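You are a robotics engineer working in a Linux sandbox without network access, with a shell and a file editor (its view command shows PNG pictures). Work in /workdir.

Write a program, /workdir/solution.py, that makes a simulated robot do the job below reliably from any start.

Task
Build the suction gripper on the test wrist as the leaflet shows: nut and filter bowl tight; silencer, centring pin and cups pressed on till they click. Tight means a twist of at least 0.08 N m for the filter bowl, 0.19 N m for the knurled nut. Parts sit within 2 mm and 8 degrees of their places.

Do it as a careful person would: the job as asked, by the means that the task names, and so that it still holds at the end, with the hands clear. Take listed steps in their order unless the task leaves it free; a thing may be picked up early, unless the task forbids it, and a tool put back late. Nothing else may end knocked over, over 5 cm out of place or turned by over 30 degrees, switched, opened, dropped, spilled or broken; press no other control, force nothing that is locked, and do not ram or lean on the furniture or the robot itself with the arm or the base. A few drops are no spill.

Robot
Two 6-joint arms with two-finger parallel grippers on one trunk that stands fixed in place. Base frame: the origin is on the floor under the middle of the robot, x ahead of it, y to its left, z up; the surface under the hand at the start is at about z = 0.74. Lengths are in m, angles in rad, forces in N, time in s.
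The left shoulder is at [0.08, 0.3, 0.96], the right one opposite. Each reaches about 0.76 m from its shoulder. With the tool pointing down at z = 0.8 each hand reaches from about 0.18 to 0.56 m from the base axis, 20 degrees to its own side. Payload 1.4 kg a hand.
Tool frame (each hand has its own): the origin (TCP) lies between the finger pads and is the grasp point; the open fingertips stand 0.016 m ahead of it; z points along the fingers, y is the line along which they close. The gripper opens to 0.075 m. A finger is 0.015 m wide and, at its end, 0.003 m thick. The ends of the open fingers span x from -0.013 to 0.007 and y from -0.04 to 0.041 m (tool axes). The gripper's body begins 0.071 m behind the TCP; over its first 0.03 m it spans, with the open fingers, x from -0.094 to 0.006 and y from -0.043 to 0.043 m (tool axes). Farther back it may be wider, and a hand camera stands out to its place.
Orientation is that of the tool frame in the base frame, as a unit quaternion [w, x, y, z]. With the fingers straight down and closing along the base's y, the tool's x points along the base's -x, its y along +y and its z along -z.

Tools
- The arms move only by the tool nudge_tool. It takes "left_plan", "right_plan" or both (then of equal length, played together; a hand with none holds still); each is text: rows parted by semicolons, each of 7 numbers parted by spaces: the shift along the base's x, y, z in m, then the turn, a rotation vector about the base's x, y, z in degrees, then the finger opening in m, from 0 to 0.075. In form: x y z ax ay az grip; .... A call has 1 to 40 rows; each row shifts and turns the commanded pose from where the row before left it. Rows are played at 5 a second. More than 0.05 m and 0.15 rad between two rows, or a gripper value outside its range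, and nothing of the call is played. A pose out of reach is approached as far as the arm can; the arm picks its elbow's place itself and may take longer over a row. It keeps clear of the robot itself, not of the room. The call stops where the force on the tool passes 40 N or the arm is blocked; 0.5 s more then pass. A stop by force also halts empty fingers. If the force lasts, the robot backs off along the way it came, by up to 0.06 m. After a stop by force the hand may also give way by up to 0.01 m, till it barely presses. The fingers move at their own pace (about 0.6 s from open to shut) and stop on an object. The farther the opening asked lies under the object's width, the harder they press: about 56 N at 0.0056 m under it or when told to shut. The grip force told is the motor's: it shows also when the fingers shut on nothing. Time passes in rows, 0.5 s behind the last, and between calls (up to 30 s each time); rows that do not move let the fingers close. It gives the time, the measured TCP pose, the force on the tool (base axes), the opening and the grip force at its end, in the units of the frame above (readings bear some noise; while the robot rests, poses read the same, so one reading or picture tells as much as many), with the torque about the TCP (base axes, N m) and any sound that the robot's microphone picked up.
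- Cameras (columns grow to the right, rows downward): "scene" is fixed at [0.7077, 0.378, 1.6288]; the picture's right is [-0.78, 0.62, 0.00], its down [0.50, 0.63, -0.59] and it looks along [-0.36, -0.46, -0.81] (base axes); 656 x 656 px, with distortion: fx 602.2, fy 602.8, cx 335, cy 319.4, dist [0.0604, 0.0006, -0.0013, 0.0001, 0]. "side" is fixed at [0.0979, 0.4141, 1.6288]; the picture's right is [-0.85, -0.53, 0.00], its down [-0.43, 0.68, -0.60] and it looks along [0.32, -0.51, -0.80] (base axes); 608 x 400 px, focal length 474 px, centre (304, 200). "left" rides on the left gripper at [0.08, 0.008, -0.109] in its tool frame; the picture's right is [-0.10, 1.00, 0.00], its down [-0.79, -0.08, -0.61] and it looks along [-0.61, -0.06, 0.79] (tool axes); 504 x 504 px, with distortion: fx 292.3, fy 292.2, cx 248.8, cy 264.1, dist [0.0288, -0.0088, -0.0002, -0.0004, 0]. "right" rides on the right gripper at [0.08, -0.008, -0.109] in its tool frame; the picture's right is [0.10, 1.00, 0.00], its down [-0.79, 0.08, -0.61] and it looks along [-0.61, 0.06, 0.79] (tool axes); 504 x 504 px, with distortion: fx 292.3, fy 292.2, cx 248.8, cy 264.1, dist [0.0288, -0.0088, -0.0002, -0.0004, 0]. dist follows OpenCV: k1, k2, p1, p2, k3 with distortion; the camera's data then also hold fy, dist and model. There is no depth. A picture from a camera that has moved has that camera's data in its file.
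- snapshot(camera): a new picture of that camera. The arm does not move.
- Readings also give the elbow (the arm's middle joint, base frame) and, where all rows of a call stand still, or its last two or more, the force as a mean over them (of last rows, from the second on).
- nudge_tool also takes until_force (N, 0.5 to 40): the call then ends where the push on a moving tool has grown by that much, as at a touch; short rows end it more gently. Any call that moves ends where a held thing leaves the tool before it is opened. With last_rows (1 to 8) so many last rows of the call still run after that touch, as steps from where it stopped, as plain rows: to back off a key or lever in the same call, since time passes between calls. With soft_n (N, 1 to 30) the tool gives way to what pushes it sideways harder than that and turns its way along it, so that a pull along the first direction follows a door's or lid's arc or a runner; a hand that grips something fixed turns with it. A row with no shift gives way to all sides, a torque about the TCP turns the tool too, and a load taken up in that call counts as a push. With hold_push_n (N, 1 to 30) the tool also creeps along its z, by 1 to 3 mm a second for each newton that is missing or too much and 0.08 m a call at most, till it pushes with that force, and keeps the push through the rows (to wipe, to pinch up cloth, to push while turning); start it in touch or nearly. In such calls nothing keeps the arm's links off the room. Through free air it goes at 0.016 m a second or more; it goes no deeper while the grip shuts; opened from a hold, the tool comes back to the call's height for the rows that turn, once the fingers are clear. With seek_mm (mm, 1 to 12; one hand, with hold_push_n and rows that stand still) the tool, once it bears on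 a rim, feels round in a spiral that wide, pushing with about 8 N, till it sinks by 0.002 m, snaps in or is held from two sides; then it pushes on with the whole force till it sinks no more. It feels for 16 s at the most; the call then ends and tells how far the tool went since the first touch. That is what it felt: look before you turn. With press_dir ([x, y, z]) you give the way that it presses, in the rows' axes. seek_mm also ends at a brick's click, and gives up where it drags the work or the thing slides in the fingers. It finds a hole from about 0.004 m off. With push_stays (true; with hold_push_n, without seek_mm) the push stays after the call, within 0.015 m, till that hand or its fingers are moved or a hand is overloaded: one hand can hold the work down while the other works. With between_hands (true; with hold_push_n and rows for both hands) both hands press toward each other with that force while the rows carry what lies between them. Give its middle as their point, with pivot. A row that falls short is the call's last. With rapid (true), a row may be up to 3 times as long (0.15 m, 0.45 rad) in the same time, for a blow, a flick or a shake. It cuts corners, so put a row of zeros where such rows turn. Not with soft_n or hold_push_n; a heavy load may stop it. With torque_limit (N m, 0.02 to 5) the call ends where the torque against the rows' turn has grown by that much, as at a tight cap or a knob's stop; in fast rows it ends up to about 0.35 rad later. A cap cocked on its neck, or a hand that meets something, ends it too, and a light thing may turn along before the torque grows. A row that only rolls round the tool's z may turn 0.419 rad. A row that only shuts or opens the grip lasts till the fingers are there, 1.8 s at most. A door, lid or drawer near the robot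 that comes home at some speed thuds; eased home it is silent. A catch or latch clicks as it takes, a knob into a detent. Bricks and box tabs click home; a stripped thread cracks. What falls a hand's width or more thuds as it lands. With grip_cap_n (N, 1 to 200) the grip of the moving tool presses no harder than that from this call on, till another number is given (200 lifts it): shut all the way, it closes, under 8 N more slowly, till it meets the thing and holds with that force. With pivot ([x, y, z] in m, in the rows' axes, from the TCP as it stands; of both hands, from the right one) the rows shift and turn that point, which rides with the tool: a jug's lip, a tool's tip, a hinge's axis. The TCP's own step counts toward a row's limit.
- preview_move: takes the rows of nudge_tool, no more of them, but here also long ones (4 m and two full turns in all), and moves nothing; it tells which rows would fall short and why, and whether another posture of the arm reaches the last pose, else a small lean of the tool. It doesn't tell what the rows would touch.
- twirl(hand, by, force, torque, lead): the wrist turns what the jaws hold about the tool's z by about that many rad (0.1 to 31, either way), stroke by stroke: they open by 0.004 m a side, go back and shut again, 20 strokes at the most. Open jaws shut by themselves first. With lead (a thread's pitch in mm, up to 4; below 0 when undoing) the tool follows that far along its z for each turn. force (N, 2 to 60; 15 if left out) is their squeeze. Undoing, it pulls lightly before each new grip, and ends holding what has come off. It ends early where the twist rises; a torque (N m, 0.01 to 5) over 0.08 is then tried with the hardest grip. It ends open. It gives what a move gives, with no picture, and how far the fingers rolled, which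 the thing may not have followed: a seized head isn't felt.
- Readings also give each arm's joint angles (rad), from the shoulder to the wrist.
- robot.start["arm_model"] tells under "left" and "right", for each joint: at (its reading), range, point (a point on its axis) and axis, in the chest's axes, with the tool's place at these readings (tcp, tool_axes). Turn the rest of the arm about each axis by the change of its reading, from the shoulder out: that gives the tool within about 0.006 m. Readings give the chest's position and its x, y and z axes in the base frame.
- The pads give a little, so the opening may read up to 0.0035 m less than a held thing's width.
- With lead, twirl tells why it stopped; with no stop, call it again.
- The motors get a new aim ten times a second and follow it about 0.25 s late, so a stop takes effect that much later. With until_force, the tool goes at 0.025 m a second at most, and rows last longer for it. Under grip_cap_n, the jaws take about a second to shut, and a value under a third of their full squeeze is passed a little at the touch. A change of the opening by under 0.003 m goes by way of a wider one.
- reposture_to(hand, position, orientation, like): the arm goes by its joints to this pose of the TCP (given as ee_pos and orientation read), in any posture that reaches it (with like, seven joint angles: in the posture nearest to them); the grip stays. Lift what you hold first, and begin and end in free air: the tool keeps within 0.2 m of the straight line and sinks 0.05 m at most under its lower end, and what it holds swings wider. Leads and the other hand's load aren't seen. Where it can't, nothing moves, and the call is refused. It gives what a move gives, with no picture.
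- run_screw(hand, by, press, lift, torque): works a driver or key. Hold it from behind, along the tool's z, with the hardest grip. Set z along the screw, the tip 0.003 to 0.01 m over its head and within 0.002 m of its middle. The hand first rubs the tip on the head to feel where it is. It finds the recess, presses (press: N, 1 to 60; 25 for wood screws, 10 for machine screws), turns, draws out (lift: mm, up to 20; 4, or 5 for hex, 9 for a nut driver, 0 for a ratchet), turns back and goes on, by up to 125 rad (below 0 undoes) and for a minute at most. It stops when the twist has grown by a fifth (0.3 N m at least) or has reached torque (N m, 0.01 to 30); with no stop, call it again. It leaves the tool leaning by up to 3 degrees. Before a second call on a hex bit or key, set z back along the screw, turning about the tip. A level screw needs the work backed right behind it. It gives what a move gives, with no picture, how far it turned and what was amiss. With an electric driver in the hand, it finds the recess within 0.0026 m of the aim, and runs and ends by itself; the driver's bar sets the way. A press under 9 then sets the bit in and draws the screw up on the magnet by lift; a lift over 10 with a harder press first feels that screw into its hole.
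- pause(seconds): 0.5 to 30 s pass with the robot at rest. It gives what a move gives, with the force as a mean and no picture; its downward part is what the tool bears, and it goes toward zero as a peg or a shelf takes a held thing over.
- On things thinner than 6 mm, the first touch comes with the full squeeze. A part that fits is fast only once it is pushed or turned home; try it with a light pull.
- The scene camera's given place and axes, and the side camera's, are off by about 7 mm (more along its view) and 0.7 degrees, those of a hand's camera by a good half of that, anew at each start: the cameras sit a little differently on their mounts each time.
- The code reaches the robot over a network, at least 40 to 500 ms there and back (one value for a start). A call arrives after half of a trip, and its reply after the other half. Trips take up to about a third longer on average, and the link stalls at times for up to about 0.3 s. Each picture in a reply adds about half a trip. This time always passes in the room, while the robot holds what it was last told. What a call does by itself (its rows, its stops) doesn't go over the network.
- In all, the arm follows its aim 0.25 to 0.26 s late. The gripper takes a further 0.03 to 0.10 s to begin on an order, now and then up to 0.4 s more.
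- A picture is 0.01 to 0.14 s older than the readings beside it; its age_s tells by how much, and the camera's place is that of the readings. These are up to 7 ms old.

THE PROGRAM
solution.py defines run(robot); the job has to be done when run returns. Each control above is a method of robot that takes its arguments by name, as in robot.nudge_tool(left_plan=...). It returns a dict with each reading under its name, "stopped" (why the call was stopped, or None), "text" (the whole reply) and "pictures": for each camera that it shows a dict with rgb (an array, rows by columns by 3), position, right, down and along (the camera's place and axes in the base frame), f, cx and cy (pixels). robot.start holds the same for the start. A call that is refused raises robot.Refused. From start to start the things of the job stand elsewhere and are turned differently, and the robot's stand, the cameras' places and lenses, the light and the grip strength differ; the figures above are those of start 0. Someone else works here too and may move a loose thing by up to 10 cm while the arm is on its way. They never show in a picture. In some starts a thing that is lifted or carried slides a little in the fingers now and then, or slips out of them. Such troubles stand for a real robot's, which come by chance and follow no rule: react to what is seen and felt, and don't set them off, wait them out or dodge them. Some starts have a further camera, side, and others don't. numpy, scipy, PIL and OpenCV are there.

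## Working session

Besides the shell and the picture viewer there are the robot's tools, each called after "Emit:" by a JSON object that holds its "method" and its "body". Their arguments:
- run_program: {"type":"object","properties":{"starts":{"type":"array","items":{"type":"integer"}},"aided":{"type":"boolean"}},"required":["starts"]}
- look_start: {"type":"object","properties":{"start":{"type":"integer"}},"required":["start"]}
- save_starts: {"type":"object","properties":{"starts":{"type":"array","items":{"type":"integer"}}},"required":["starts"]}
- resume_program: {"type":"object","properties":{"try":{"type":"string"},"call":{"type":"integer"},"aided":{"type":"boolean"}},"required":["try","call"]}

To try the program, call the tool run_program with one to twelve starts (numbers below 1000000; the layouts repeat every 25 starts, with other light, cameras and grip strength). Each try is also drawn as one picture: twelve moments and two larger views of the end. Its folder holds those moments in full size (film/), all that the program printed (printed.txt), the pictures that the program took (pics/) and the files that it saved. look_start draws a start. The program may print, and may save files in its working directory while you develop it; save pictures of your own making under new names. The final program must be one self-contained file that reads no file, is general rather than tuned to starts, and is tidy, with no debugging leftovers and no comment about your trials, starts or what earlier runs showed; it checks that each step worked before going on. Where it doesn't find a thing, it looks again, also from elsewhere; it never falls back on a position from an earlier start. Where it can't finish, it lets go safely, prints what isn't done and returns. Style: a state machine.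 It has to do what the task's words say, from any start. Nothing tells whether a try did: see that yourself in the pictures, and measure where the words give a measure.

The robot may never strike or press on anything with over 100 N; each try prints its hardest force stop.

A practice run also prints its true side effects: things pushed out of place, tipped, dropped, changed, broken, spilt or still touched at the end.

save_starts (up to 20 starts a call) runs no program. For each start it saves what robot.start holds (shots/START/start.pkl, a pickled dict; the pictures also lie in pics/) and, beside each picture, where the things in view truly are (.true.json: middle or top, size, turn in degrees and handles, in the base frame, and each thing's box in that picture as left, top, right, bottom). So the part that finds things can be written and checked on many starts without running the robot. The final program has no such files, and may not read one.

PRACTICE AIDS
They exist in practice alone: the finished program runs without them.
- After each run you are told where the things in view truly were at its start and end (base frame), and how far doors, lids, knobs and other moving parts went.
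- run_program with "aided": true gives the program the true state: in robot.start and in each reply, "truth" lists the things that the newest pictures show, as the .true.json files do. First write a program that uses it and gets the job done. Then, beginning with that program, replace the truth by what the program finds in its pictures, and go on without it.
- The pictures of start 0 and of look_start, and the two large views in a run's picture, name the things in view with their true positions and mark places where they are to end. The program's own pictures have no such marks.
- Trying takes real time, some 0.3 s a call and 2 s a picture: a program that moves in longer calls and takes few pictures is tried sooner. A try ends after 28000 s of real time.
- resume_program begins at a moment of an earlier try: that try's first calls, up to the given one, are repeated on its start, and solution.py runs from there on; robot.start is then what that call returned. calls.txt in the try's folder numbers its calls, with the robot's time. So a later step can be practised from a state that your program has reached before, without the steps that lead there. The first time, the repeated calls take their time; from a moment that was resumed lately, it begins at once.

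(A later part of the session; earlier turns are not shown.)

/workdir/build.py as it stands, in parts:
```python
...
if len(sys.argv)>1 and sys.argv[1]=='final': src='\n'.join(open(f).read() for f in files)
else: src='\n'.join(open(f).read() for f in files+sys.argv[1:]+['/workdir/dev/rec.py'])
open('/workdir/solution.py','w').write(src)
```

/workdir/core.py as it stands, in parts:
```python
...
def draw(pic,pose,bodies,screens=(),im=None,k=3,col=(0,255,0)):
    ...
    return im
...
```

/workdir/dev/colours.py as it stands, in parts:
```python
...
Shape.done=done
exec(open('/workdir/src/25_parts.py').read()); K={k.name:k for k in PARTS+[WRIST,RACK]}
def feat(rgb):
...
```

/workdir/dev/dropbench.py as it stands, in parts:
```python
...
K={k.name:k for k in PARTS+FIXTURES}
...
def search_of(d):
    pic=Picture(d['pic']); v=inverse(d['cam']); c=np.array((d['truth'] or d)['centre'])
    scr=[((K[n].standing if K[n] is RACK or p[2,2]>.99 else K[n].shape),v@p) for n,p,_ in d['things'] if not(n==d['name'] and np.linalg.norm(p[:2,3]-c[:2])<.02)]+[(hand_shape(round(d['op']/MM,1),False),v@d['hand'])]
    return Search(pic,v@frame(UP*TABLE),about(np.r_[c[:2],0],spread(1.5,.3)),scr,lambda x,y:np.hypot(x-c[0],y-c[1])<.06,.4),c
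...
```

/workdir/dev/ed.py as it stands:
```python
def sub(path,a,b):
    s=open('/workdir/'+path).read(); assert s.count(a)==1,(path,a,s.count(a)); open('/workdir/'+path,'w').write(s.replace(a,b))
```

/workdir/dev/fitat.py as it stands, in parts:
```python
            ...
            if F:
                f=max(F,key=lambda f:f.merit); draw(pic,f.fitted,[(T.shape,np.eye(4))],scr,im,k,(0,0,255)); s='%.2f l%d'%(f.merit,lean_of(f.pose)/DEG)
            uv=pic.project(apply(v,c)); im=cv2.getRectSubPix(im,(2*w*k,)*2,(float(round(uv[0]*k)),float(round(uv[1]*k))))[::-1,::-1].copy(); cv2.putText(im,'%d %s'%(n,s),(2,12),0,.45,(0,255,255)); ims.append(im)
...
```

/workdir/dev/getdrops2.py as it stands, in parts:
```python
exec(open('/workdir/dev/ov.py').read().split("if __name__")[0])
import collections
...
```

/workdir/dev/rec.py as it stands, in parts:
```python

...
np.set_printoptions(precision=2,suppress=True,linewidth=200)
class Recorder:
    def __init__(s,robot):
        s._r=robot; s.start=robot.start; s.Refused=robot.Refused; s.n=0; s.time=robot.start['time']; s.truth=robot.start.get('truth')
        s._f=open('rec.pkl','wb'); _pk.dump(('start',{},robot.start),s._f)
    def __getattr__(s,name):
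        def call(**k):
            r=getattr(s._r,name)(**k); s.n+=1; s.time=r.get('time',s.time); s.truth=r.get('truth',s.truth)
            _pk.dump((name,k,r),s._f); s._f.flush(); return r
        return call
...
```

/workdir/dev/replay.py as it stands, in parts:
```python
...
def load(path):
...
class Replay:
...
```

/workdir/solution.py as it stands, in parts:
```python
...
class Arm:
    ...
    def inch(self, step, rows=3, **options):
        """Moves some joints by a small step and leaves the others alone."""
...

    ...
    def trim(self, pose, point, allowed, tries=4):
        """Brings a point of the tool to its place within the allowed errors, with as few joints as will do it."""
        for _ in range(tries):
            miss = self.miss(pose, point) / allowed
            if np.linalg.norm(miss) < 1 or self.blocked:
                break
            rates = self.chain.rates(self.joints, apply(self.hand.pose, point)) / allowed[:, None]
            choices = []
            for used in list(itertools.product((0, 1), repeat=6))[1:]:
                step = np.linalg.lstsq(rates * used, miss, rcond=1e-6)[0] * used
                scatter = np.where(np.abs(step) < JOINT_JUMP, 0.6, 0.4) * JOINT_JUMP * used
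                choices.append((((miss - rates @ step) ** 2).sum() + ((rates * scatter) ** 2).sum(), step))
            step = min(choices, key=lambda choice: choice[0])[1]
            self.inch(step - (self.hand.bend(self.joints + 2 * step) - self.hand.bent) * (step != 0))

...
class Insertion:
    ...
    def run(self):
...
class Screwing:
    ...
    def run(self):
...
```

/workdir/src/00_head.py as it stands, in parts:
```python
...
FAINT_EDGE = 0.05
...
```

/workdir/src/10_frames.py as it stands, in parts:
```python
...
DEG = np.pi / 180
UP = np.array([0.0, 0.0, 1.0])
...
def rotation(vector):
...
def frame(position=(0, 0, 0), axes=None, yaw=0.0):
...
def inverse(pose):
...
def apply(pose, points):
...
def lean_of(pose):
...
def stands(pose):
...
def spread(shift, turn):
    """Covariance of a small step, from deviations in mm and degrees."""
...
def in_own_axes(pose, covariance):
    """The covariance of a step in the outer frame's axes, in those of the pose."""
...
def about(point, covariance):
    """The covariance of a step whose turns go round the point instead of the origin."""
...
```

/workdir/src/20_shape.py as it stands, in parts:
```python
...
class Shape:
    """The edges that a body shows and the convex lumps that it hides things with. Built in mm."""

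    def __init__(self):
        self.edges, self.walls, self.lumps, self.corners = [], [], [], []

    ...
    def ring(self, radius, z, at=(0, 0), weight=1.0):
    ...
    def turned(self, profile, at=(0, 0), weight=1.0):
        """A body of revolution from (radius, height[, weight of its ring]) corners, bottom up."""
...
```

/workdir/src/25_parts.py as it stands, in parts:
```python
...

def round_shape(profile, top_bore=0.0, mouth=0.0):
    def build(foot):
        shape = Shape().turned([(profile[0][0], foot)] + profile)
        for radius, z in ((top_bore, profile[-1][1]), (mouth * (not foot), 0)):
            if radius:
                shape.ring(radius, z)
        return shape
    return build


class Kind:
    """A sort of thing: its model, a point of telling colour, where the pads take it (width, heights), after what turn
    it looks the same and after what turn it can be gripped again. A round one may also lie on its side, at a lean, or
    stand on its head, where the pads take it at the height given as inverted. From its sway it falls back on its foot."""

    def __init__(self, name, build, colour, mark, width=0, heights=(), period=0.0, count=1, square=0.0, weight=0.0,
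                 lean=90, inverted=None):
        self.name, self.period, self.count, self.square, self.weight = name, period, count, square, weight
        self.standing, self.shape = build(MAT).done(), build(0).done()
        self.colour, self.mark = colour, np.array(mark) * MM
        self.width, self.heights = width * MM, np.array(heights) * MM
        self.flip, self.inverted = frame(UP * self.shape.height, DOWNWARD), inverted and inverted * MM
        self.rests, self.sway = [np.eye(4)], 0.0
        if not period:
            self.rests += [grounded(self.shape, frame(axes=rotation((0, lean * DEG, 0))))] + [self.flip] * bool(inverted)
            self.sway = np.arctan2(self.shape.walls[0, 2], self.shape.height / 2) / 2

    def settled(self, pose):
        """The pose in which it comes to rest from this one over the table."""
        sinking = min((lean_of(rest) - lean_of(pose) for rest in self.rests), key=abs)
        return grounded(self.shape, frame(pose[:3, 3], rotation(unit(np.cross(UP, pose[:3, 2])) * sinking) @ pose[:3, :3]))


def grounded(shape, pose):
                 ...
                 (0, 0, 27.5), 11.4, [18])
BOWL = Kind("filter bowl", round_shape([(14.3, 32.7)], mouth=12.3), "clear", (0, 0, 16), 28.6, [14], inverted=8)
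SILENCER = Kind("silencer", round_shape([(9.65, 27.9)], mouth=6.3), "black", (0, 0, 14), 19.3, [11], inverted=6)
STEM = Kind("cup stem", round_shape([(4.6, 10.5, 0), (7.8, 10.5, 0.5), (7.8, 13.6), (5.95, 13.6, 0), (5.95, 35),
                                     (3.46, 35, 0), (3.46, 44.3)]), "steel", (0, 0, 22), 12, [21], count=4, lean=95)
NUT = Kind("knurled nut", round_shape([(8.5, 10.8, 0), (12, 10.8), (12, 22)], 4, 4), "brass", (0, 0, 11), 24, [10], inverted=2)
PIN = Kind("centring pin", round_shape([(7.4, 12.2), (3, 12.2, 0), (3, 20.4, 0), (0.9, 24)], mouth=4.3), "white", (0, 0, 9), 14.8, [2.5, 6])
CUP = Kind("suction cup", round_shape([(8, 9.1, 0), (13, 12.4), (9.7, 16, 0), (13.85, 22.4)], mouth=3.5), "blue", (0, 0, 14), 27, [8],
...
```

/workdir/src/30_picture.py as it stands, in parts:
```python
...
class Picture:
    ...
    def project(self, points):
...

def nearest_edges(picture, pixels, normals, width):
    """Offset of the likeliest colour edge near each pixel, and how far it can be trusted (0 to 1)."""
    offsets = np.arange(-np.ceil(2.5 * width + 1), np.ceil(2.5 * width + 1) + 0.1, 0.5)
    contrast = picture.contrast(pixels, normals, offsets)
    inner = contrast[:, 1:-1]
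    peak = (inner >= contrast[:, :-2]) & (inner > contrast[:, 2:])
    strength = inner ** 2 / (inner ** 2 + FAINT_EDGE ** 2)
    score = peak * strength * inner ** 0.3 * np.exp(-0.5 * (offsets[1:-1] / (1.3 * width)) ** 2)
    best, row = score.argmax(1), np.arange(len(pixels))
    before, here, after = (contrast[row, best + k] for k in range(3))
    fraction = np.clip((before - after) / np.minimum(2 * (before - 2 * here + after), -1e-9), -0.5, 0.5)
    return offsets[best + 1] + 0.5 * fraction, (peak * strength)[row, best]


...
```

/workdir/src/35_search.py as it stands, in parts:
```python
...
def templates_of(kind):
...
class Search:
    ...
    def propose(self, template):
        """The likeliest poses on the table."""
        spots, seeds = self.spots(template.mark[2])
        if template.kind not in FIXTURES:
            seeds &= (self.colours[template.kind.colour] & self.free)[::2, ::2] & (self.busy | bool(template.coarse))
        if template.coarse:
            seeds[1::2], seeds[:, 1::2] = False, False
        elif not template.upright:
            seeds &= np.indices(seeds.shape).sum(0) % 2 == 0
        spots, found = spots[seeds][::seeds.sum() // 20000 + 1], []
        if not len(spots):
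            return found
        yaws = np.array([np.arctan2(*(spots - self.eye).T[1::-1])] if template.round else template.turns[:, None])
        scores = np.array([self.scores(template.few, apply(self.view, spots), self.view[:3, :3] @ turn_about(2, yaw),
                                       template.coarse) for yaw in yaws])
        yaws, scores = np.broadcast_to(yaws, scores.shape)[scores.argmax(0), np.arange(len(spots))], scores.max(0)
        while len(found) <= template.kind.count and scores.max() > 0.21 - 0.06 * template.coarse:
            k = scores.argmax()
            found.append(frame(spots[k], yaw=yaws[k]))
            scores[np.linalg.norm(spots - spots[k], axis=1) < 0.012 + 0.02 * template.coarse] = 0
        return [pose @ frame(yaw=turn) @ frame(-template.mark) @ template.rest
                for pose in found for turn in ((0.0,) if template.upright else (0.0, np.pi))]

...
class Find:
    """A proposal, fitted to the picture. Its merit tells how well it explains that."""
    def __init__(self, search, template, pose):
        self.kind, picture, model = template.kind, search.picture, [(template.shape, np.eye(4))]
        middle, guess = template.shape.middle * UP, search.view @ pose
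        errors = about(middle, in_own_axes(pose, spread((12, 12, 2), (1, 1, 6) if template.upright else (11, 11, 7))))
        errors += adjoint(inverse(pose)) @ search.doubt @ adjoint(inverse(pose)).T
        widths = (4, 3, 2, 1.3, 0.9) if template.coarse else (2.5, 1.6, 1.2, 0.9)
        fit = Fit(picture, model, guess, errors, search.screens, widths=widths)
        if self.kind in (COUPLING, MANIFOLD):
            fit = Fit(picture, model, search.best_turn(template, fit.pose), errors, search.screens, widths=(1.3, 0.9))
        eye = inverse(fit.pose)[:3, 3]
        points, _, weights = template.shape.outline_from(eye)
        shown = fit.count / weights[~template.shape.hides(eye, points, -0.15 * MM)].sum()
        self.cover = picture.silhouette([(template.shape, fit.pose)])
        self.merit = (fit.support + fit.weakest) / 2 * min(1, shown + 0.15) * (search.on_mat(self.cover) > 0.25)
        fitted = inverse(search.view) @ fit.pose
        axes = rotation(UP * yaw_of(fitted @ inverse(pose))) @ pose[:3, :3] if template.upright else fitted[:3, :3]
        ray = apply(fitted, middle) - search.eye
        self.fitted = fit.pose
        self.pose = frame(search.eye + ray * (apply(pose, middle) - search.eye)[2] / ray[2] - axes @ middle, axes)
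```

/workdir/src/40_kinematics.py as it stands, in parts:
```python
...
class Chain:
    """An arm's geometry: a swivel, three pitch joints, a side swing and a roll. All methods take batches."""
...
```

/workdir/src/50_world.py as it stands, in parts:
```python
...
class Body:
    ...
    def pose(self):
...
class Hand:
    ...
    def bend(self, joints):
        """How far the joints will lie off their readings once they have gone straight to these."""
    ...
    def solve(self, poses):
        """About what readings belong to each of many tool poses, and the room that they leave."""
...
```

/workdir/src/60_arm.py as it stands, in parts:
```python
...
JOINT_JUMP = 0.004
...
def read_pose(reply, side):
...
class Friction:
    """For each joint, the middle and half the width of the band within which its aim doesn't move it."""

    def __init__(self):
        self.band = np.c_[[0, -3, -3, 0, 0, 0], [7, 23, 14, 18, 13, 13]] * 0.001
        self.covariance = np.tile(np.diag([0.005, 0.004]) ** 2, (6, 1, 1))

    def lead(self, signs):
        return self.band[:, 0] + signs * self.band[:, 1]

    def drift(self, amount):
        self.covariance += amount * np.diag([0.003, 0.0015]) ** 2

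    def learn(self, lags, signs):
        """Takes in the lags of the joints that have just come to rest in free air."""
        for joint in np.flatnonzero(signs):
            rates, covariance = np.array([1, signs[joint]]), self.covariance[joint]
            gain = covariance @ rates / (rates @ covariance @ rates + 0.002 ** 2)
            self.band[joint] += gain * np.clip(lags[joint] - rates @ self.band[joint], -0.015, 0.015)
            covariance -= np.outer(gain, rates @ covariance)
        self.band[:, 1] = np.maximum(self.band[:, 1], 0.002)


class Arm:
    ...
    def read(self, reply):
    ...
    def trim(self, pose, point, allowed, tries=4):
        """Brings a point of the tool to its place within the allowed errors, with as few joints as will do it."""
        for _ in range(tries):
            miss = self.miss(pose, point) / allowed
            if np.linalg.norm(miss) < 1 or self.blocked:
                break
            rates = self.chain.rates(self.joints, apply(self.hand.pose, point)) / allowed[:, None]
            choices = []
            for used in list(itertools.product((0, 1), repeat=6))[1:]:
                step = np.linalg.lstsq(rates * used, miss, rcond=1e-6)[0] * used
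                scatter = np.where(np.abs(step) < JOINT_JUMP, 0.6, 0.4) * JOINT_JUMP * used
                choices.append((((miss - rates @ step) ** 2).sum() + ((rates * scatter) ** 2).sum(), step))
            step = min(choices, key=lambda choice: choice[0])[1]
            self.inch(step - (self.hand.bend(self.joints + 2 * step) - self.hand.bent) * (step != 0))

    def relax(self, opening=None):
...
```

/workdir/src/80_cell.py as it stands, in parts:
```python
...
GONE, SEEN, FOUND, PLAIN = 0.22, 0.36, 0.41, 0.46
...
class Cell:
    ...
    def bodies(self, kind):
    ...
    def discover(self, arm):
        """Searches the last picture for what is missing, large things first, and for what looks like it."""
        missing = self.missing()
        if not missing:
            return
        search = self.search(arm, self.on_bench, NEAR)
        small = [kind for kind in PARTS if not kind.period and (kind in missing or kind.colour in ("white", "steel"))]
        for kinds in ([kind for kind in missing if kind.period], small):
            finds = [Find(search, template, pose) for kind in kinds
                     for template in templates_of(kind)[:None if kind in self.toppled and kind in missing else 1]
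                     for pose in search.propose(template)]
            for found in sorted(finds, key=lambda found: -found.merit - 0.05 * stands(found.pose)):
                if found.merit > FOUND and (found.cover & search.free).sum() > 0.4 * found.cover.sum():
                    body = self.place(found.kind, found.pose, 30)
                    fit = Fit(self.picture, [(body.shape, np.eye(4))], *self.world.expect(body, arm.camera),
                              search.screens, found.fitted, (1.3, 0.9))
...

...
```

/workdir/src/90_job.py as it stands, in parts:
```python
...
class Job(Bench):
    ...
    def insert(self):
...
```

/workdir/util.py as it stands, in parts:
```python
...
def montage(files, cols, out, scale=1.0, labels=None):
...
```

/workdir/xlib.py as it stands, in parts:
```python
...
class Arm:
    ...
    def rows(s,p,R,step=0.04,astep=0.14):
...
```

```bash
cd /workdir && python -c "
import pickle
print([(d['name'][-3:],d['tilt']) for d in pickle.load(open('v/drops.pkl','rb')) if 'cup' in d['name'][-3:] or 'pin' in d['name']])" && cat > /tmp/e.py <<'E'
import sys; sys.path.insert(0,'/workdir/dev')
from ed import sub
Q='src/25_parts.py'
sub(Q,'''def round_shape(profile, top_bore=0.0, mouth=0.0):
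    def build(foot):
        shape = Shape().turned([(profile[0][0], foot)] + profile)
        for radius, z in ((top_bore, profile[-1][1]), (mouth * (not foot), 0)):
            if radius:
                shape.ring(radius, z)
        return shape
''','''def round_shape(profile, top_bore=0.0, mouth=0.0, contrast=1.0):
    def build(foot):
        shape = Shape(contrast).turned([(profile[0][0], foot)] + profile)
        if top_bore:
            shape.ring(top_bore, profile[-1][1])
        return shape.ring(mouth, 0, weight=np.clip(12 / mouth, 1, 2.5)) if mouth and not foot else shape
''')
sub(Q,"mouth=12.3)","mouth=12.3, contrast=0.6)")
sub(Q,"(12, 22)], 4, 4)","(12, 22)], 4, 4.4)")
sub(Q,"lean=90, inverted=None","leans=(90,), inverted=None")
sub(Q,"lean=95","leans=[95]"); sub(Q,"lean=76","leans=[67, 85]"); sub(Q,"14.8, [2.5, 6])","14.8, [2.5, 6], leans=[90, 117])")
sub(Q,"self.rests += [grounded(self.shape, frame(axes=rotation((0, lean * DEG, 0))))] + [self.flip] * bool(inverted)","self.rests += [grounded(self.shape, frame(axes=rotation((0, lean * DEG, 0)))) for lean in leans]\n            self.rests += [self.flip] * bool(inverted)")
sub(Q,"at a lean, or","at some leans, or")
sub('src/20_shape.py','''    def __init__(self):
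        self.edges, self.walls, self.lumps, self.corners = [], [], [], []''','''    def __init__(self, contrast=1.0):
        self.edges, self.walls, self.lumps, self.corners, self.contrast = [], [], [], [], contrast''')
P='src/30_picture.py'
sub(P,"def nearest_edges(picture, pixels, normals, width):","def nearest_edges(picture, pixels, normals, width, faint):")
sub(P,"(inner ** 2 + FAINT_EDGE ** 2)","(inner ** 2 + faint ** 2)")
sub(P,"nearest_edges(picture, pixels, normals, width)\n            rates","nearest_edges(picture, pixels, normals, width, FAINT_EDGE * bodies[0][0].contrast)\n            rates")
sub('src/35_search.py',"scores.max() > 0.21 - 0.06 * template.coarse","scores.max() > (0.21 - 0.06 * template.coarse) * template.shape.contrast")
E
python /tmp/e.py; cat > dev/dropbench2.py <<'E'
exec(open('/workdir/dev/dropbench.py').read().split("if __name__")[0])
D=pickle.load(open('v/drops2.pkl','rb'))
def one(i):
    d=D[i]; S,c=search_of(d); res=[]
    for t in templates_of(K[d['name']]):
        F=[Find(S,t,p) for p in S.propose(t)]
        F=[f for f in F if np.linalg.norm(apply(f.pose,t.shape.middle*UP)[:2]-c[:2])<.025]
        res+=[(f.merit+.05*stands(f.pose),f.merit,abs(lean_of(f.kind.settled(f.pose))/DEG-d['tilt'])<9 or d['name'] in('silencer','filter bowl','filter element') and abs(abs(f.pose[2,2])-abs(np.cos(d['tilt']*DEG)))<.2,np.linalg.norm(apply(f.pose,t.shape.middle*UP)[:2]-c[:2])) for f in F]
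    right=max([r[1] for r in res if r[2] and r[3]<.006],default=0); wrong=max([r[0] for r in res if not(r[2] and r[3]<.006)],default=0)
    return d['name'][-4:],d['tilt'],right,wrong,i
if __name__=='__main__':
    import multiprocessing as mp,collections
    R=collections.defaultdict(list)
    for n,t,r,w,i in mp.Pool(2).map(one,[i for i,d in enumerate(D) if len(sys.argv)<2 or any(n in d['name'][-4:] for n in sys.argv[1].split(','))]): R[n,t].append((r,w,i))
    for k,v in sorted(R.items()):
        v=np.array(v); print(k,len(v),'right q10/50',np.percentile(v[:,0],[10,50]).round(2),'found',((v[:,0]>FOUND)&(v[:,0]>v[:,1])).sum(),'wrong',['%d:%.2f/%.2f'%(i,r,w) for r,w,i in v if w>max(r,FOUND)],'miss',['%d:%.2f'%(i,r) for r,w,i in v if max(w,r)<=FOUND])
E
export OMP_NUM_THREADS=1 OPENBLAS_NUM_THREADS=1; time python dev/dropbench2.py
```

```text
[('pin', 90), ('pin', 90), ('pin', 90), ('cup', 0), ('pin', 90), ('pin', 90), ('pin', 90), ('cup', 76), ('cup', 76), ('cup', 76), ('pin', 90), ('pin', 90), ('pin', 90), ('cup', 0), ('cup', 0), ('cup', 0), ('pin', 0), ('cup', 180), ('cup', 180), ('cup', 180), ('pin', 90), ('pin', 90), ('pin', 90), ('cup', 0), ('pin', 90), ('pin', 90), ('pin', 90)]
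(' cup', 67) 9 right q10/50 [0.51 0.59] found 8 wrong [] miss ['97:0.38']
(' cup', 76) 3 right q10/50 [0.05 0.26] found 0 wrong ['196:0.00/0.65', '198:0.26/0.60'] miss ['197:0.28']
(' cup', 180) 6 right q10/50 [0.61 0.65] found 6 wrong [] miss []
(' nut', 90) 16 right q10/50 [0.46 0.51] found 14 wrong ['36:0.48/0.48', '42:0.45/0.51'] miss []
(' nut', 180) 24 right q10/50 [0.   0.49] found 14 wrong ['23:0.53/0.53', '139:0.49/0.50', '168:0.49/0.50', '170:0.49/0.56', '234:0.26/0.46'] miss ['141:0.00', '184:0.00', '185:0.26', '232:0.00', '233:0.00']
(' pin', 90) 19 right q10/50 [0.46 0.56] found 17 wrong ['194:0.50/0.54', '212:0.33/0.41'] miss []
(' pin', 117) 1 right q10/50 [0.71 0.71] found 1 wrong [] miss []
('bowl', 90) 33 right q10/50 [0.39 0.64] found 29 wrong [] miss ['151:0.37', '152:0.00', '223:0.00', '264:0.00']
('bowl', 98) 3 right q10/50 [0. 0.] found 0 wrong [] miss ['48:0.00', '49:0.00', '50:0.00']
('idge', 90) 44 right q10/50 [0.39 0.59] found 38 wrong ['111:0.00/0.56', '158:0.58/0.66'] miss ['76:0.38', '77:0.37', '116:0.38', '117:0.00']
('ment', 90) 32 right q10/50 [0.56 0.62] found 32 wrong [] miss []
('ment', 180) 2 right q10/50 [0.81 0.81] found 2 wrong [] miss []
('ncer', 90) 43 right q10/50 [0.57 0.66] found 39 wrong ['146:0.57/0.58'] miss ['188:0.00', '221:0.15', '240:0.22']
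('ncer', 180) 11 right q10/50 [0.64 0.79] found 10 wrong [] miss ['262:0.00']
('stem', 95) 31 right q10/50 [0.   0.38] found 13 wrong [] miss ['19:0.00', '20:0.00', '21:0.00', '60:0.00', '61:0.00', '62:0.00', '82:0.00', '83:0.00', '84:0.00', '165:0.00', '166:0.00', '167:0.00', '213:0.00', '214:0.38', '215:0.39', '217:0.00', '231:0.00', '254:0.40']
real	1m2.013s
user	1m55.681s
sys	0m2.914s
```

```bash
cd /workdir && sed -i 's/leans=\[67, 85\]/leans=[67, 76]/' src/25_parts.py && cat > dev/showd.py <<'E'
exec(open('/workdir/dev/dropbench.py').read().split("if __name__")[0])
D=pickle.load(open('v/drops2.pkl','rb')); ims=[]; k=2; w=48
for i in map(int,sys.argv[1].split(',')):
    d=D[i]; S,c=search_of(d); pic=S.picture; im=cv2.resize(pic.rgb[...,::-1],None,fx=k,fy=k,interpolation=cv2.INTER_CUBIC)
    F=[(Find(S,t,p),t) for t in templates_of(K[d['name']]) for p in S.propose(t)]; s='-'
    if F:
        f,t=max(F,key=lambda f:f[0].merit); draw(pic,f.fitted,[(t.shape,np.eye(4))],S.screens,im,k,(0,0,255)); s='%.2f l%d'%(f.merit,lean_of(f.pose)/DEG)
    uv=pic.project(apply(inverse(d['cam']),c)); im=cv2.getRectSubPix(im,(2*w*k,)*2,(float(round(uv[0]*k)),float(round(uv[1]*k))))[::-1,::-1].copy(); cv2.putText(im,'%d %s'%(i,s),(2,12),0,.45,(0,255,255)); ims.append(im)
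montage(ims,8,'v/a.png')
E
python dev/showd.py 19,20,60,61,82,83,165,166,213,214,215,217,231,254,141,184,185,232,233,234,170,139,152,223,264,151,188,221,240,111,158,117
```

```text
(no output)
```

View /workdir/v/a.png

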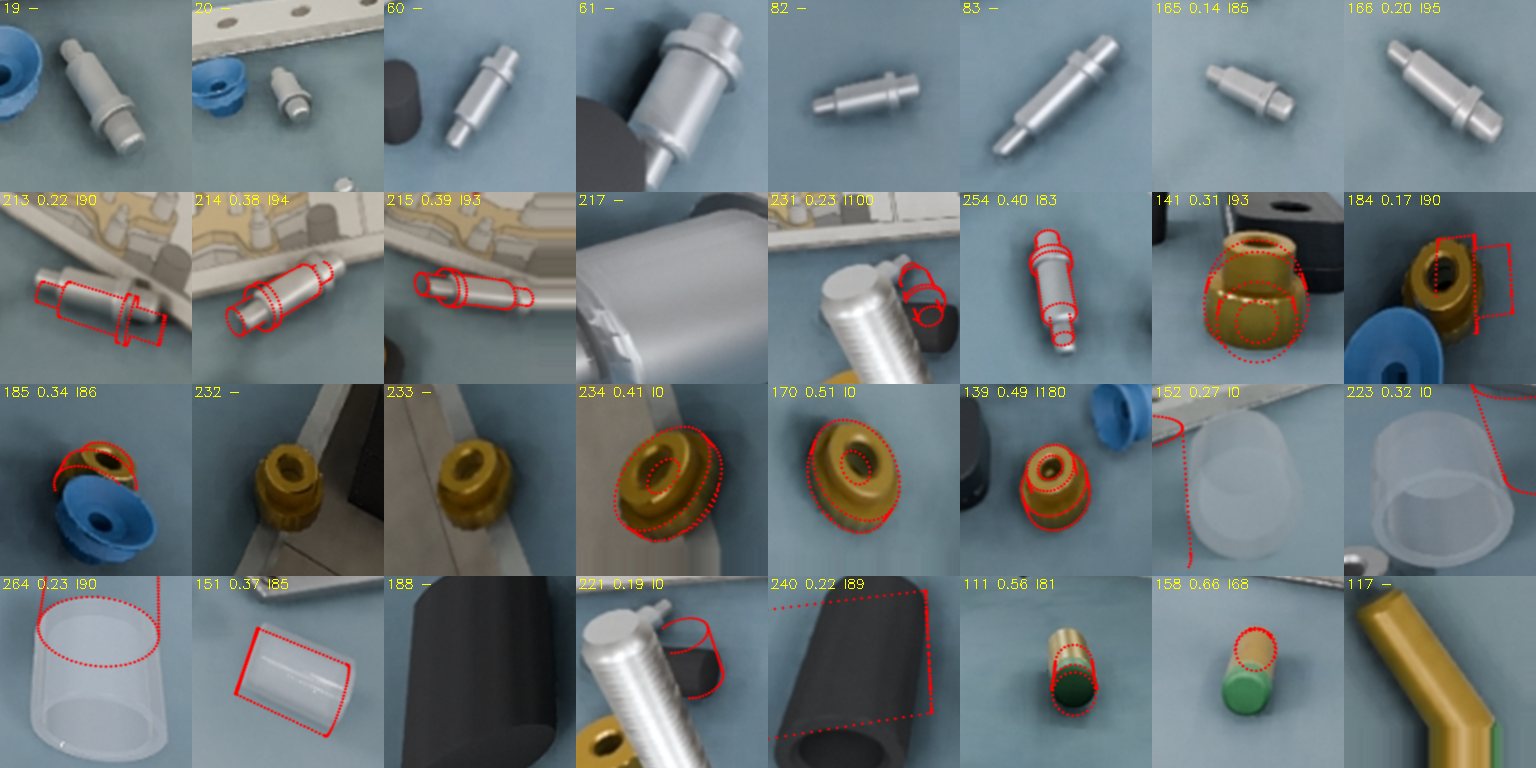

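```bash
cd /workdir && cat > /tmp/e.py <<'E'
import sys; sys.path.insert(0,'/workdir/dev')
from ed import sub
sub('src/35_search.py','''        errors = about(middle, in_own_axes(pose, spread((12, 12, 2), (1, 1, 6) if template.upright else (11, 11, 7))))
''','''        tilt = 1 if template.upright else 11 if self.kind is STEM else 4
        errors = about(middle, in_own_axes(pose, spread((12, 12, 2), (tilt, tilt, 6))))
''')
sub('src/80_cell.py',"0.05 * stands(found.pose)","0.02 * stands(found.pose)")
sub('dev/dropbench.py',"np.linalg.norm(p[:2,3]-c[:2])<.02)","np.linalg.norm(p[:2,3]-c[:2])<.035)")
sub('dev/dropbench2.py',".05*stands",".02*stands")
E
python /tmp/e.py; export OMP_NUM_THREADS=1 OPENBLAS_NUM_THREADS=1; python dev/dropbench2.py stem,idge,cup,nut; n=$(grep -m1 "doesn't get down" runs/025_start60/log.txt | cut -d' ' -f1); awk -v a=$((n-14)) -v b=$((n+16)) '$1>=a && $1<=b' runs/025_start60/log.txt | cut -c1-170
```

```text
(' cup', 67) 9 right q10/50 [0.51 0.59] found 8 wrong [] miss ['97:0.36']
(' cup', 76) 3 right q10/50 [0.52 0.6 ] found 3 wrong [] miss []
(' cup', 180) 6 right q10/50 [0.61 0.65] found 6 wrong [] miss []
(' nut', 90) 16 right q10/50 [0.46 0.52] found 14 wrong ['33:0.49/0.49', '42:0.45/0.50'] miss []
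(' nut', 180) 24 right q10/50 [0.   0.49] found 17 wrong ['170:0.49/0.53', '234:0.26/0.43'] miss ['141:0.00', '184:0.00', '185:0.26', '232:0.00', '233:0.00']
('idge', 90) 44 right q10/50 [0.39 0.58] found 39 wrong [] miss ['76:0.38', '77:0.37', '116:0.37', '117:0.00', '248:0.35']
('stem', 95) 31 right q10/50 [0.23 0.48] found 21 wrong [] miss ['61:0.23', '83:0.29', '84:0.36', '167:0.32', '213:0.00', '214:0.38', '215:0.39', '217:0.00', '231:0.00', '254:0.40']
147 277.3     set_grip choose 1 r lag [-6, -15, -16, 9, -7, -8] F [-1.7, -1.9, -2.0] T [0.04, -0.06, 0.05] op 30.9/0  
149 282.7     follow travel_to 4 r lag [-5, -16, 15, 15, -10, -10] F [4.3, -0.9, -0.4] T [0.01, -0.01, 0.05] op 0.1/39  
150 282.7   look  wris:+0.58/438/1 9/9 
150 282.7 ===== DROP cup h 82 ('moved 0 tilt 0', [0.364, -0.348, 0.751], [0.74, 0.762], 107.0)
151 287.0     follow travel_to 12 r lag [6, 10, 12, -9, 9, 11] F [-10.8, 2.3, -0.2] T [-0.06, -0.01, -0.04] op 24.8/0  
152 287.0   look cart:+0.52/120/1 wris:+0.60/107/0 5/6 leaf:-0.83/129/0 true [0.604, -0.377, 0.755] [0.74, 0.77] yaw 71.0 tilt 0 err [-1.9 -0.6  0.1]
153 290.3     follow take 5 r lag [6, 19, 29, -28, -11, 5] F [0.5, 0.5, 2.7] T [0.05, 0.06, -0.03] op 24.8/0  
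154 290.3   look cart:+0.65/118/0 wris:+0.58/110/4 5/5 true [0.604, -0.377, 0.755] [0.74, 0.77] yaw 71.0 tilt 0 err [-1.3 -0.7  0.1]
155 293.6     follow take 8 r lag [-3, 25, 21, -20, -6, -12] F [0.2, -0.1, 2.3] T [0.02, 0.08, 0.02] op 24.8/0  
156 295.3     inch trim 5 r lag [-3, 23, 7, -15, 9, -6] F [-1.4, -0.5, 2.1] T [-0.03, 0.06, 0.04] op 24.8/0  
157 297.0     inch trim 5 r lag [-3, 24, -24, 9, 8, 12] F [-5.4, 0.5, 0.1] T [-0.05, -0.05, -0.07] op 24.8/0  
158 298.8     inch trim 5 r lag [-3, 25, -18, 9, 9, 9] F [-9.6, 0.9, 0.8] T [-0.03, -0.05, -0.05] op 24.8/0  
159 298.8   look cart:+0.65/118/0 wris:+0.53/113/0 5/5 true [0.604, -0.377, 0.755] [0.74, 0.77] yaw 71.0 tilt 0 err [-1.3 -0.7  0.1]
160 301.4     inch trim 5 r lag [-3, 23, 14, 7, -10, -14] F [-1.9, 0.7, 1.3] T [-0.01, -0.1, 0.01] op 24.8/0  
161 303.2     inch trim 5 r lag [-2, 22, -14, 1, -5, -6] F [-8.1, 1.0, 0.8] T [0.03, -0.03, 0.02] op 24.8/0  
161 303.2 ===== TROUBLE the hand doesn't get down to the nozzle cartridge
162 304.5     relax recover 3 r lag [0, 2, 4, -9, 1, -4] F [4.7, -1.4, 0.2] T [0.03, 0.07, 0.02] op 24.8/0  
163 306.6     follow lift 7 r lag [-4, -36, -10, 5, -8, -10] F [-0.2, 0.9, -2.0] T [0.01, -0.06, 0.05] op 24.8/0  
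164 310.7     follow travel_to 15 r lag [2, 19, 10, -17, -6, -10] F [0.2, 0.9, 2.3] T [0.04, 0.07, 0.02] op 29.0/0  
165 310.7 # new cup [0.362, -0.348, 0.74] tilt 0 merit 0.53
165 310.7   look elem:+0.80/100/0 wris:+0.55/569/2 5/6 rack:-0.23/50/0 true [0.33, -0.376, 0.75] [0.74, 0.76] yaw 56.0 tilt 0 err [-2.1 -0.   0.2]
166 314.4     follow take 5 r lag [-9, 19, 9, -17, 8, 11] F [-0.4, -0.6, 2.2] T [0.0, 0.07, -0.05] op 29.0/0  
167 314.4   look elem:+0.71/100/0 wris:+0.54/459/2 6/6 true [0.33, -0.376, 0.75] [0.74, 0.76] yaw 56.0 tilt 0 err [-2.1 -0.   0.2]
168 317.2     follow take 6 r lag [-6, 16, 14, -15, 10, 10] F [0.2, -0.6, 3.4] T [0.0, 0.06, -0.04] op 29.0/0  
169 317.2   look elem:+0.66/99/0 wris:+0.49/368/0 6/6 true [0.33, -0.376, 0.75] [0.74, 0.76] yaw 56.0 tilt 0 err [-2.1 -0.   0.2]
170 319.8     relax grip 3 r lag [-4, -2, -2, -5, 1, -1] F [-0.7, 0.8, -1.0] T [-0.03, -0.05, 0.01] op 29.0/0  
171 320.9     set_grip relax 1 r lag [-2, -2, -1, -6, 4, 0] F [-0.1, 0.5, -0.3] T [-0.02, 0.05, 0.02] op 13.8/51  
172 323.1     follow lift 7 r lag [-4, -22, -10, 5, -4, -4] F [-0.8, -0.5, -2.3] T [-0.01, -0.11, 0.05] op 13.8/51  
173 325.1     follow travel_to 6 r lag [3, -11, -15, 6, -3, -2] F [-0.3, -0.7, -2.7] T [0.0, -0.06, 0.06] op 13.8/51  
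174 326.4     set_grip choose 1 r lag [0, -9, -15, 0, -6, -2] F [0.6, -0.6, -3.0] T [-0.02, -0.02, 0.05] op 18.9/0  ['heard: thud']
176 331.9     follow travel_to 5 r lag [-7, -17, 22, -22, 8, 13] F [4.1, -1.4, 1.6] T [-0.05, 0.03, -0.07] op 0.1/39  
177 331.9   look  wris:+0.56/426/0 8/8 
177 331.9 ===== DROP elem h 153 ('moved 107 tilt 0', [0.394, -0.406, 0.75], [0.74, 0.76], 58.0)
```

```bash
cd /workdir && cat > /tmp/c.py <<'E'
exec(open('/workdir/dev/ov.py').read().split("if __name__")[0])
np.set_printoptions(precision=1,suppress=True,linewidth=200)
C=load('runs/025_start60'); ch=Chain(C[0][2],'right'); last=None
for n in range(151,162):
    name,k,r=C[n]
    if name=='snapshot': continue
    P=read_pose(r,'right'); q=ch.solve(P)[0]
    if name=='nudge_tool': rows=np.array([[float(x) for x in row.split()] for row in k['right_plan'].split(';')]); tot=rows.sum(0)
    print(n,(P[:3,3]*1000),'q',(q*1000).round(),'dq',((q-last)*1000).round() if last is not None else '','cmd',(tot[:3]*1000),tot[3:6],'room %.2f'%ch.solve(P)[1]); last=q
E
python /tmp/c.py
```

```text
151 [ 602.  -376.7  820.9] q [ 130. 1023.  939.  782. 1542.   21.] dq  cmd [274.3 -43.7 -72.2] [ 0.3 -5.3  1.7] room 0.20
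153 [ 603.  -379.7  798.3] q [ 133. 1037. 1008.  684. 1537.   29.] dq [  3.  13.  69. -97.  -5.   8.] cmd [ -2.1  -5.2 -31.5] [-1.4 -0.3 -0.5] room 0.23
155 [ 603.2 -378.1  780.9] q [ 128. 1060. 1033.  635. 1531.   24.] dq [ -4.  24.  26. -49.  -6.  -5.] cmd [ -0.    8.2 -18.5] [ 0.5  0.2 -0.4] room 0.25
156 [ 598.3 -374.4  772. ] q [ 128. 1062. 1062.  618. 1547.   19.] dq [ -0.   2.  29. -17.  16.  -6.] cmd [-1.3  5.4 -4. ] [ 1.7 -0.   0.7] room 0.26
157 [ 597.5 -374.3  772.5] q [ 128. 1062. 1061.  624. 1548.   24.] dq [-0. -1. -2.  6.  1.  6.] cmd [ 2.9 -1.4  7.8] [-0.5 -0.   1.3] room 0.26
158 [ 603.6 -375.6  779.6] q [ 128. 1061. 1037.  629. 1548.   35.] dq [ -0.  -1. -24.   5.  -1.  10.] cmd [ 4.4 -0.9  5.1] [-0.3 -0.7  0.4] room 0.25
160 [ 598.2 -375.3  774.1] q [ 128. 1063. 1052.  631. 1542.   23.] dq [ -0.   2.  15.   2.  -6. -11.] cmd [-15.1  -0.7 -13.3] [-0.3  2.7 -2.3] room 0.26
161 [ 597.5 -375.2  774.1] q [ 127. 1064. 1049.  637. 1538.   15.] dq [-1.  1. -3.  6. -4. -8.] cmd [ 9.6 -1.2  8.6] [-0.2 -1.7  0. ] room 0.25
```

```bash
cd /workdir && cat dev/replay.py dev/rp.py | head -60
```

```text
import pickle,sys,os
def load(path):
    f=open(path+'/rec.pkl','rb'); out=[]
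    try:
        while 1: out.append(pickle.load(f))
    except Exception: return out
class End(BaseException): pass
class Replay:
    replay=True
    class Refused(Exception): pass
    def __init__(s,path,upto=10**9):
        s.calls=load(path); s.start=s.calls[0][2]; s.n=0; s.time=0; s.truth=s.start.get('truth'); s.upto=upto
    def __getattr__(s,name):
        def call(**k):
            if s.n+1>=min(len(s.calls),s.upto+1): raise End('end')
            if s.calls[s.n+1][0]!=name: raise End(f'diverged at {s.n+1}')
            s.n+=1; r=s.calls[s.n][2]; s.time=r.get('time',s.time); s.truth=r.get('truth',s.truth); return r
        return call
import sys,os; sys.path.insert(0,'/workdir'); sys.path.insert(0,'/workdir/dev')
import solution as S, replay
path=os.path.abspath(sys.argv[1]); os.makedirs('/tmp/rp',exist_ok=True); os.chdir('/tmp/rp'); os.system('rm -f /tmp/rp/*')
try: S.run(replay.Replay(path,*map(int,sys.argv[2:3])))
except replay.End as e: print(e)
```

```bash
mkdir -p /tmp/rp && cd /tmp/rp && cat > /tmp/c.py <<'E'
import sys; sys.path.insert(0,'/workdir/dev'); import replay
src=open('/workdir/runs/025_start60/solution.py').read()
src=src.replace("            self.inch(step - (","            if REC.n>150: print(REC.n,'miss',(miss*allowed*1000).round(1),'step',(step*1000).round(1),'band',(self.friction.band*1000).round().tolist(),'lag',(self.lag*1000).round())\n            self.inch(step - (")
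exec(src)
try: run(replay.Replay('/workdir/runs/025_start60',162))
except replay.End as e: print(e)
E
export OMP_NUM_THREADS=1 OPENBLAS_NUM_THREADS=1; time python /tmp/c.py
```

```text
155 miss [-1.3  2.3 -3.4  7.   9.6  1.8] step [ 0.  -0.  12.6 -9.3 11.9  0. ] band [[1.0, 5.0], [4.0, 17.0], [9.0, 14.0], [-10.0, 13.0], [1.0, 9.0], [-2.0, 9.0]] lag [ -3.  25.  21. -20.  -6. -12.]
156 miss [ 3.7 -0.9  5.2 -8.5 -1.7  2.5] step [  0.   -0.  -19.9  11.3   0.    8.1] band [[1.0, 5.0], [4.0, 17.0], [9.0, 14.0], [-10.0, 13.0], [1.0, 9.0], [-2.0, 9.0]] lag [ -3.  23.   7. -15.   9.  -6.]
157 miss [ 4.4 -1.1  4.9 -8.5 -5.2 -1.5] step [  0.    0.  -17.7   5.3   0.    7.5] band [[1.0, 5.0], [4.0, 17.0], [9.0, 14.0], [-10.0, 13.0], [1.0, 9.0], [-2.0, 9.0]] lag [ -3.  24. -24.   9.   8.  12.]
159 miss [ -2.1  -0.   -1.6  -1.9  13.5 -12.7] step [  0.   -0.    5.7  -0.   -5.  -11.2] band [[1.0, 5.0], [4.0, 17.0], [9.0, 14.0], [-10.0, 13.0], [1.0, 9.0], [-2.0, 9.0]] lag [ -3.  23. -17.  10.   8.   9.]
160 miss [ 3.6 -0.7  3.2 -4.5 -4.8 -3. ] step [  0.    0.  -11.1   0.    0.    0. ] band [[1.0, 5.0], [4.0, 17.0], [9.0, 14.0], [-10.0, 13.0], [1.0, 9.0], [-2.0, 9.0]] lag [ -3.  23.  14.   7. -10. -14.]
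calls 162 sim 304.5 cpu 55
end
real	0m55.770s
user	0m54.306s
sys	0m1.467s
```

```bash
cd /workdir && cat runs/024_start*/printed.txt | grep calls; cat > /tmp/e.py <<'E'
import sys; sys.path.insert(0,'/workdir/dev')
from ed import sub
A='src/60_arm.py'
sub(A,'''                scatter = np.where(np.abs(step) < JOINT_JUMP, 0.6, 0.4) * JOINT_JUMP * used
''','''                scatter = np.where(np.abs(step) < JOINT_JUMP, 1.5, 1) * self.friction.scatter * used
''')
sub(A,'''            self.inch(step - (self.hand.bend(self.joints + 2 * step) - self.hand.bent) * (step != 0))
''','''            goal = self.joints + step - (self.hand.bend(self.joints + 2 * step) - self.hand.bent) * (step != 0)
            self.inch(goal - self.joints)
            self.friction.overshot((self.joints - goal) * np.sign(step))
''')
sub(A,'''    """For each joint, the middle and half the width of the band within which its aim doesn't move it."""
''','''    """For each joint, the middle and half the width of the band within which its aim doesn't move it, and how far
    its small steps scatter."""
''')
sub(A,'''(6, 1, 1))

''','''(6, 1, 1))
        self.scatter = np.full(6, 0.4 * JOINT_JUMP)

    def overshot(self, by):
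        self.scatter = np.maximum(0.8 * self.scatter, np.maximum(0.4 * by, 0.4 * JOINT_JUMP))

''')
sub('dev/rec.py',"            r=getattr(s._r,name)(**k); s.n+=1;","            if s.n>CAP: raise Cap()\n            r=getattr(s._r,name)(**k); s.n+=1;")
sub('dev/rec.py',"class Recorder:","CAP=globals().get('CAP',1450)\nclass Cap(BaseException): pass\nclass Recorder:")
sub('dev/rec.py',"    except Exception:\n","    except Cap: print('CAPPED')\n    except Exception:\n")
E
python /tmp/e.py; export OMP_NUM_THREADS=1 OPENBLAS_NUM_THREADS=1; python build.py dev/trace.py && time python dev/mock.py 1 | tail -5
```

```text
calls 938 sim 1797.0 cpu 324
calls 848 sim 1862.1 cpu 353
calls 1135 sim 2375.1 cpu 468
calls 1034 sim 2309.1 cpu 456
calls 616 sim 1301.9 cpu 236
calls 894 sim 1771.1 cpu 374
calls 549 sim 1131.6 cpu 240
calls 1403 sim 2895.5 cpu 736
BUG TypeError('grip() takes 2 positional arguments but 3 were given')
BUG TypeError('grip() takes 2 positional arguments but 3 were given')
Giving up: grip() takes 2 positional arguments but 3 were given.
Not done: coupling, ejector body, filter element, nozzle cartridge, filter bowl, silencer, manifold, cup stem, cup stem, cup stem, cup stem, keeper plate, knurled nut, centring pin, suction cup, suction cup, suction cup, suction cup
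calls 144 sim 182.4 cpu 138
real	2m19.067s
user	2m14.196s
sys	0m4.781s
```

```bash
cd /workdir && cat dev/mock.py
```

```text
"""Kinematic stand-in for smoke tests: no contacts, pictures are flat."""
import pickle,sys,os,glob,json,numpy as np
sys.path.insert(0,'/workdir')
import solution as S
from scipy.spatial.transform import Rotation
def truth(s):
    T={}
    for f in glob.glob(f'/workdir/shots/{s}/pics/*.true.json'):
        for t in json.load(open(f))['things']: T[(t['name'],tuple(t['centre']))]=t
    return list(T.values())
class Mock:
    class Refused(Exception): pass
    def __init__(s,n):
        s.start=pickle.load(open(f'/workdir/shots/{n}/start.pkl','rb')); s.start['truth']=truth(n); s.t=0; s.w=0
        H=('left','right'); s.C={h:S.Chain(s.start,h) for h in H}; s.cmd={h:S.read_pose(s.start,h) for h in H}
        s.q={h:s.C[h].solve(s.cmd[h])[0] for h in H}; s.g={h:.075 for h in H}
        s.m={h:S.inverse(s.cmd[h])@S.Picture(s.start['pictures'][h]).pose for h in H}
    def reply(s):
        r=dict(stopped=None,text='',time=round(s.t,1))
        for h in s.C:
            T=s.C[h].pose(s.q[h]); x,y,z,w=Rotation.from_matrix(T[:3,:3]).as_quat()
            r.update({h+'_ee_pos':T[:3,3].round(4).tolist(),h+'_orientation':[w,x,y,z],h+'_force':[0,0,0],h+'_mean force':[0,0,0],h+'_wrist_torque':[0,0,0],h+'_opening':s.g[h],h+'_finger_force':0,h+'_joint angles':[0]*7})
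        return r
    def nudge_tool(s,left_plan=None,right_plan=None,rapid=False,**k):
        for h,p in (('left',left_plan),('right',right_plan)):
            if not p: continue
            R=np.array([[float(v) for v in r.split()] for r in p.split(';')]); assert 1<=len(R)<=40; k3=3 if rapid else 1
            for r in R:
                assert np.linalg.norm(r[:3])<=.05*k3 and np.radians(np.linalg.norm(r[3:6]))<=.15*k3 and 0<=r[6]<=.075,r
                s.cmd[h]=S.frame(s.cmd[h][:3,3]+r[:3],S.rotation(np.radians(r[3:6]))@s.cmd[h][:3,:3]); a,room=s.C[h].solve(s.cmd[h])
                if room<-0.1: print('out of reach',room)
                s.q[h]=np.clip(s.q[h],a-S.Friction().lead(1),a-S.Friction().lead(-1)); s.g[h]=r[6] or s.w; s.t+=.2
        s.t+=.7; return s.reply()
    def reposture_to(s,hand,**k): s.cmd[hand]=s.C[hand].pose(s.q[hand]); return s.reply()
    def pause(s,seconds): s.t+=seconds; return s.reply()
    def snapshot(s,camera):
        d=dict(s.start['pictures'][camera]); 
        if camera in s.C:
            T=s.C[camera].pose(s.q[camera])@s.m[camera]; d.update(position=T[:3,3],right=T[:3,0],down=T[:3,1],along=T[:3,2],rgb=d['rgb']*0+120)
        return dict(pictures={camera:d})
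    def __getattr__(s,n): return lambda **k:s.reply()
if __name__=='__main__':
    exec(open('/workdir/dev/aid.py').read().replace('def mmdeg','def _x').replace('def overlay','def _y'),S.__dict__)
    def see(self,arm,pic,body,slip=None):
        body.fit=type('F',(),dict(support=.6,count=100,surprise=1))(); return True
    S.Cell.see=see
    def fx(self,arm):
        if not self.wrist:
            S.aided_world(self,S.layout(self.robot)[1]); self.place(S.BOARD,S.frame((.68,self.wrist.pose[1,3],0),yaw=-np.pi/2),1)
            for k in S.PARTS:
                for i in range(k.count-len(self.bodies(k))): self.place(k,S.frame((.3,self.wrist.pose[1,3]-.25-.06*i,0)),1)
    S.Cell.discover_fixtures=fx
    _grip=S.Bench.grip
    def grip(self,part): self.robot._r.w=part.kind.width-.001; _grip(self,part)
    S.Bench.grip=grip
    S.SEAT_SLACK=1
    S.Screwing.stroke=(lambda f:lambda s:f(s) and s.left>0)(S.Screwing.stroke); S.Screwing.tighten=(lambda f:lambda s:f(s) or True)(S.Screwing.tighten)
    os.makedirs('/tmp/mock',exist_ok=True); os.chdir('/tmp/mock')
    for n in sys.argv[1:]: S.run(Mock(int(n)))
```

```bash
cd /workdir && sed -i 's/def grip(self,part): self.robot._r.w=part.kind.width-.001; _grip(self,part)/def grip(self,part,g): self.robot._r.w=S.span(part.kind,g)-.001; _grip(self,part,g)/' dev/mock.py; export OMP_NUM_THREADS=1 OPENBLAS_NUM_THREADS=1; time python dev/mock.py 1 | tail -5; grep -E "TROUBLE|BUG|aside" /tmp/mock/log.txt | cut -c1-120 | head -20
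```

```text
The suction gripper is built.
calls 766 sim 1147.7 cpu 73
366 526.6 ===== choose approach cup aside cost 0.7 right psi 10 [0.3, -0.553, 0.74]
376 538.8 ===== carry cup aside cost 0.6 right psi 9
real	1m15.094s
user	1m13.192s
sys	0m1.765s
```

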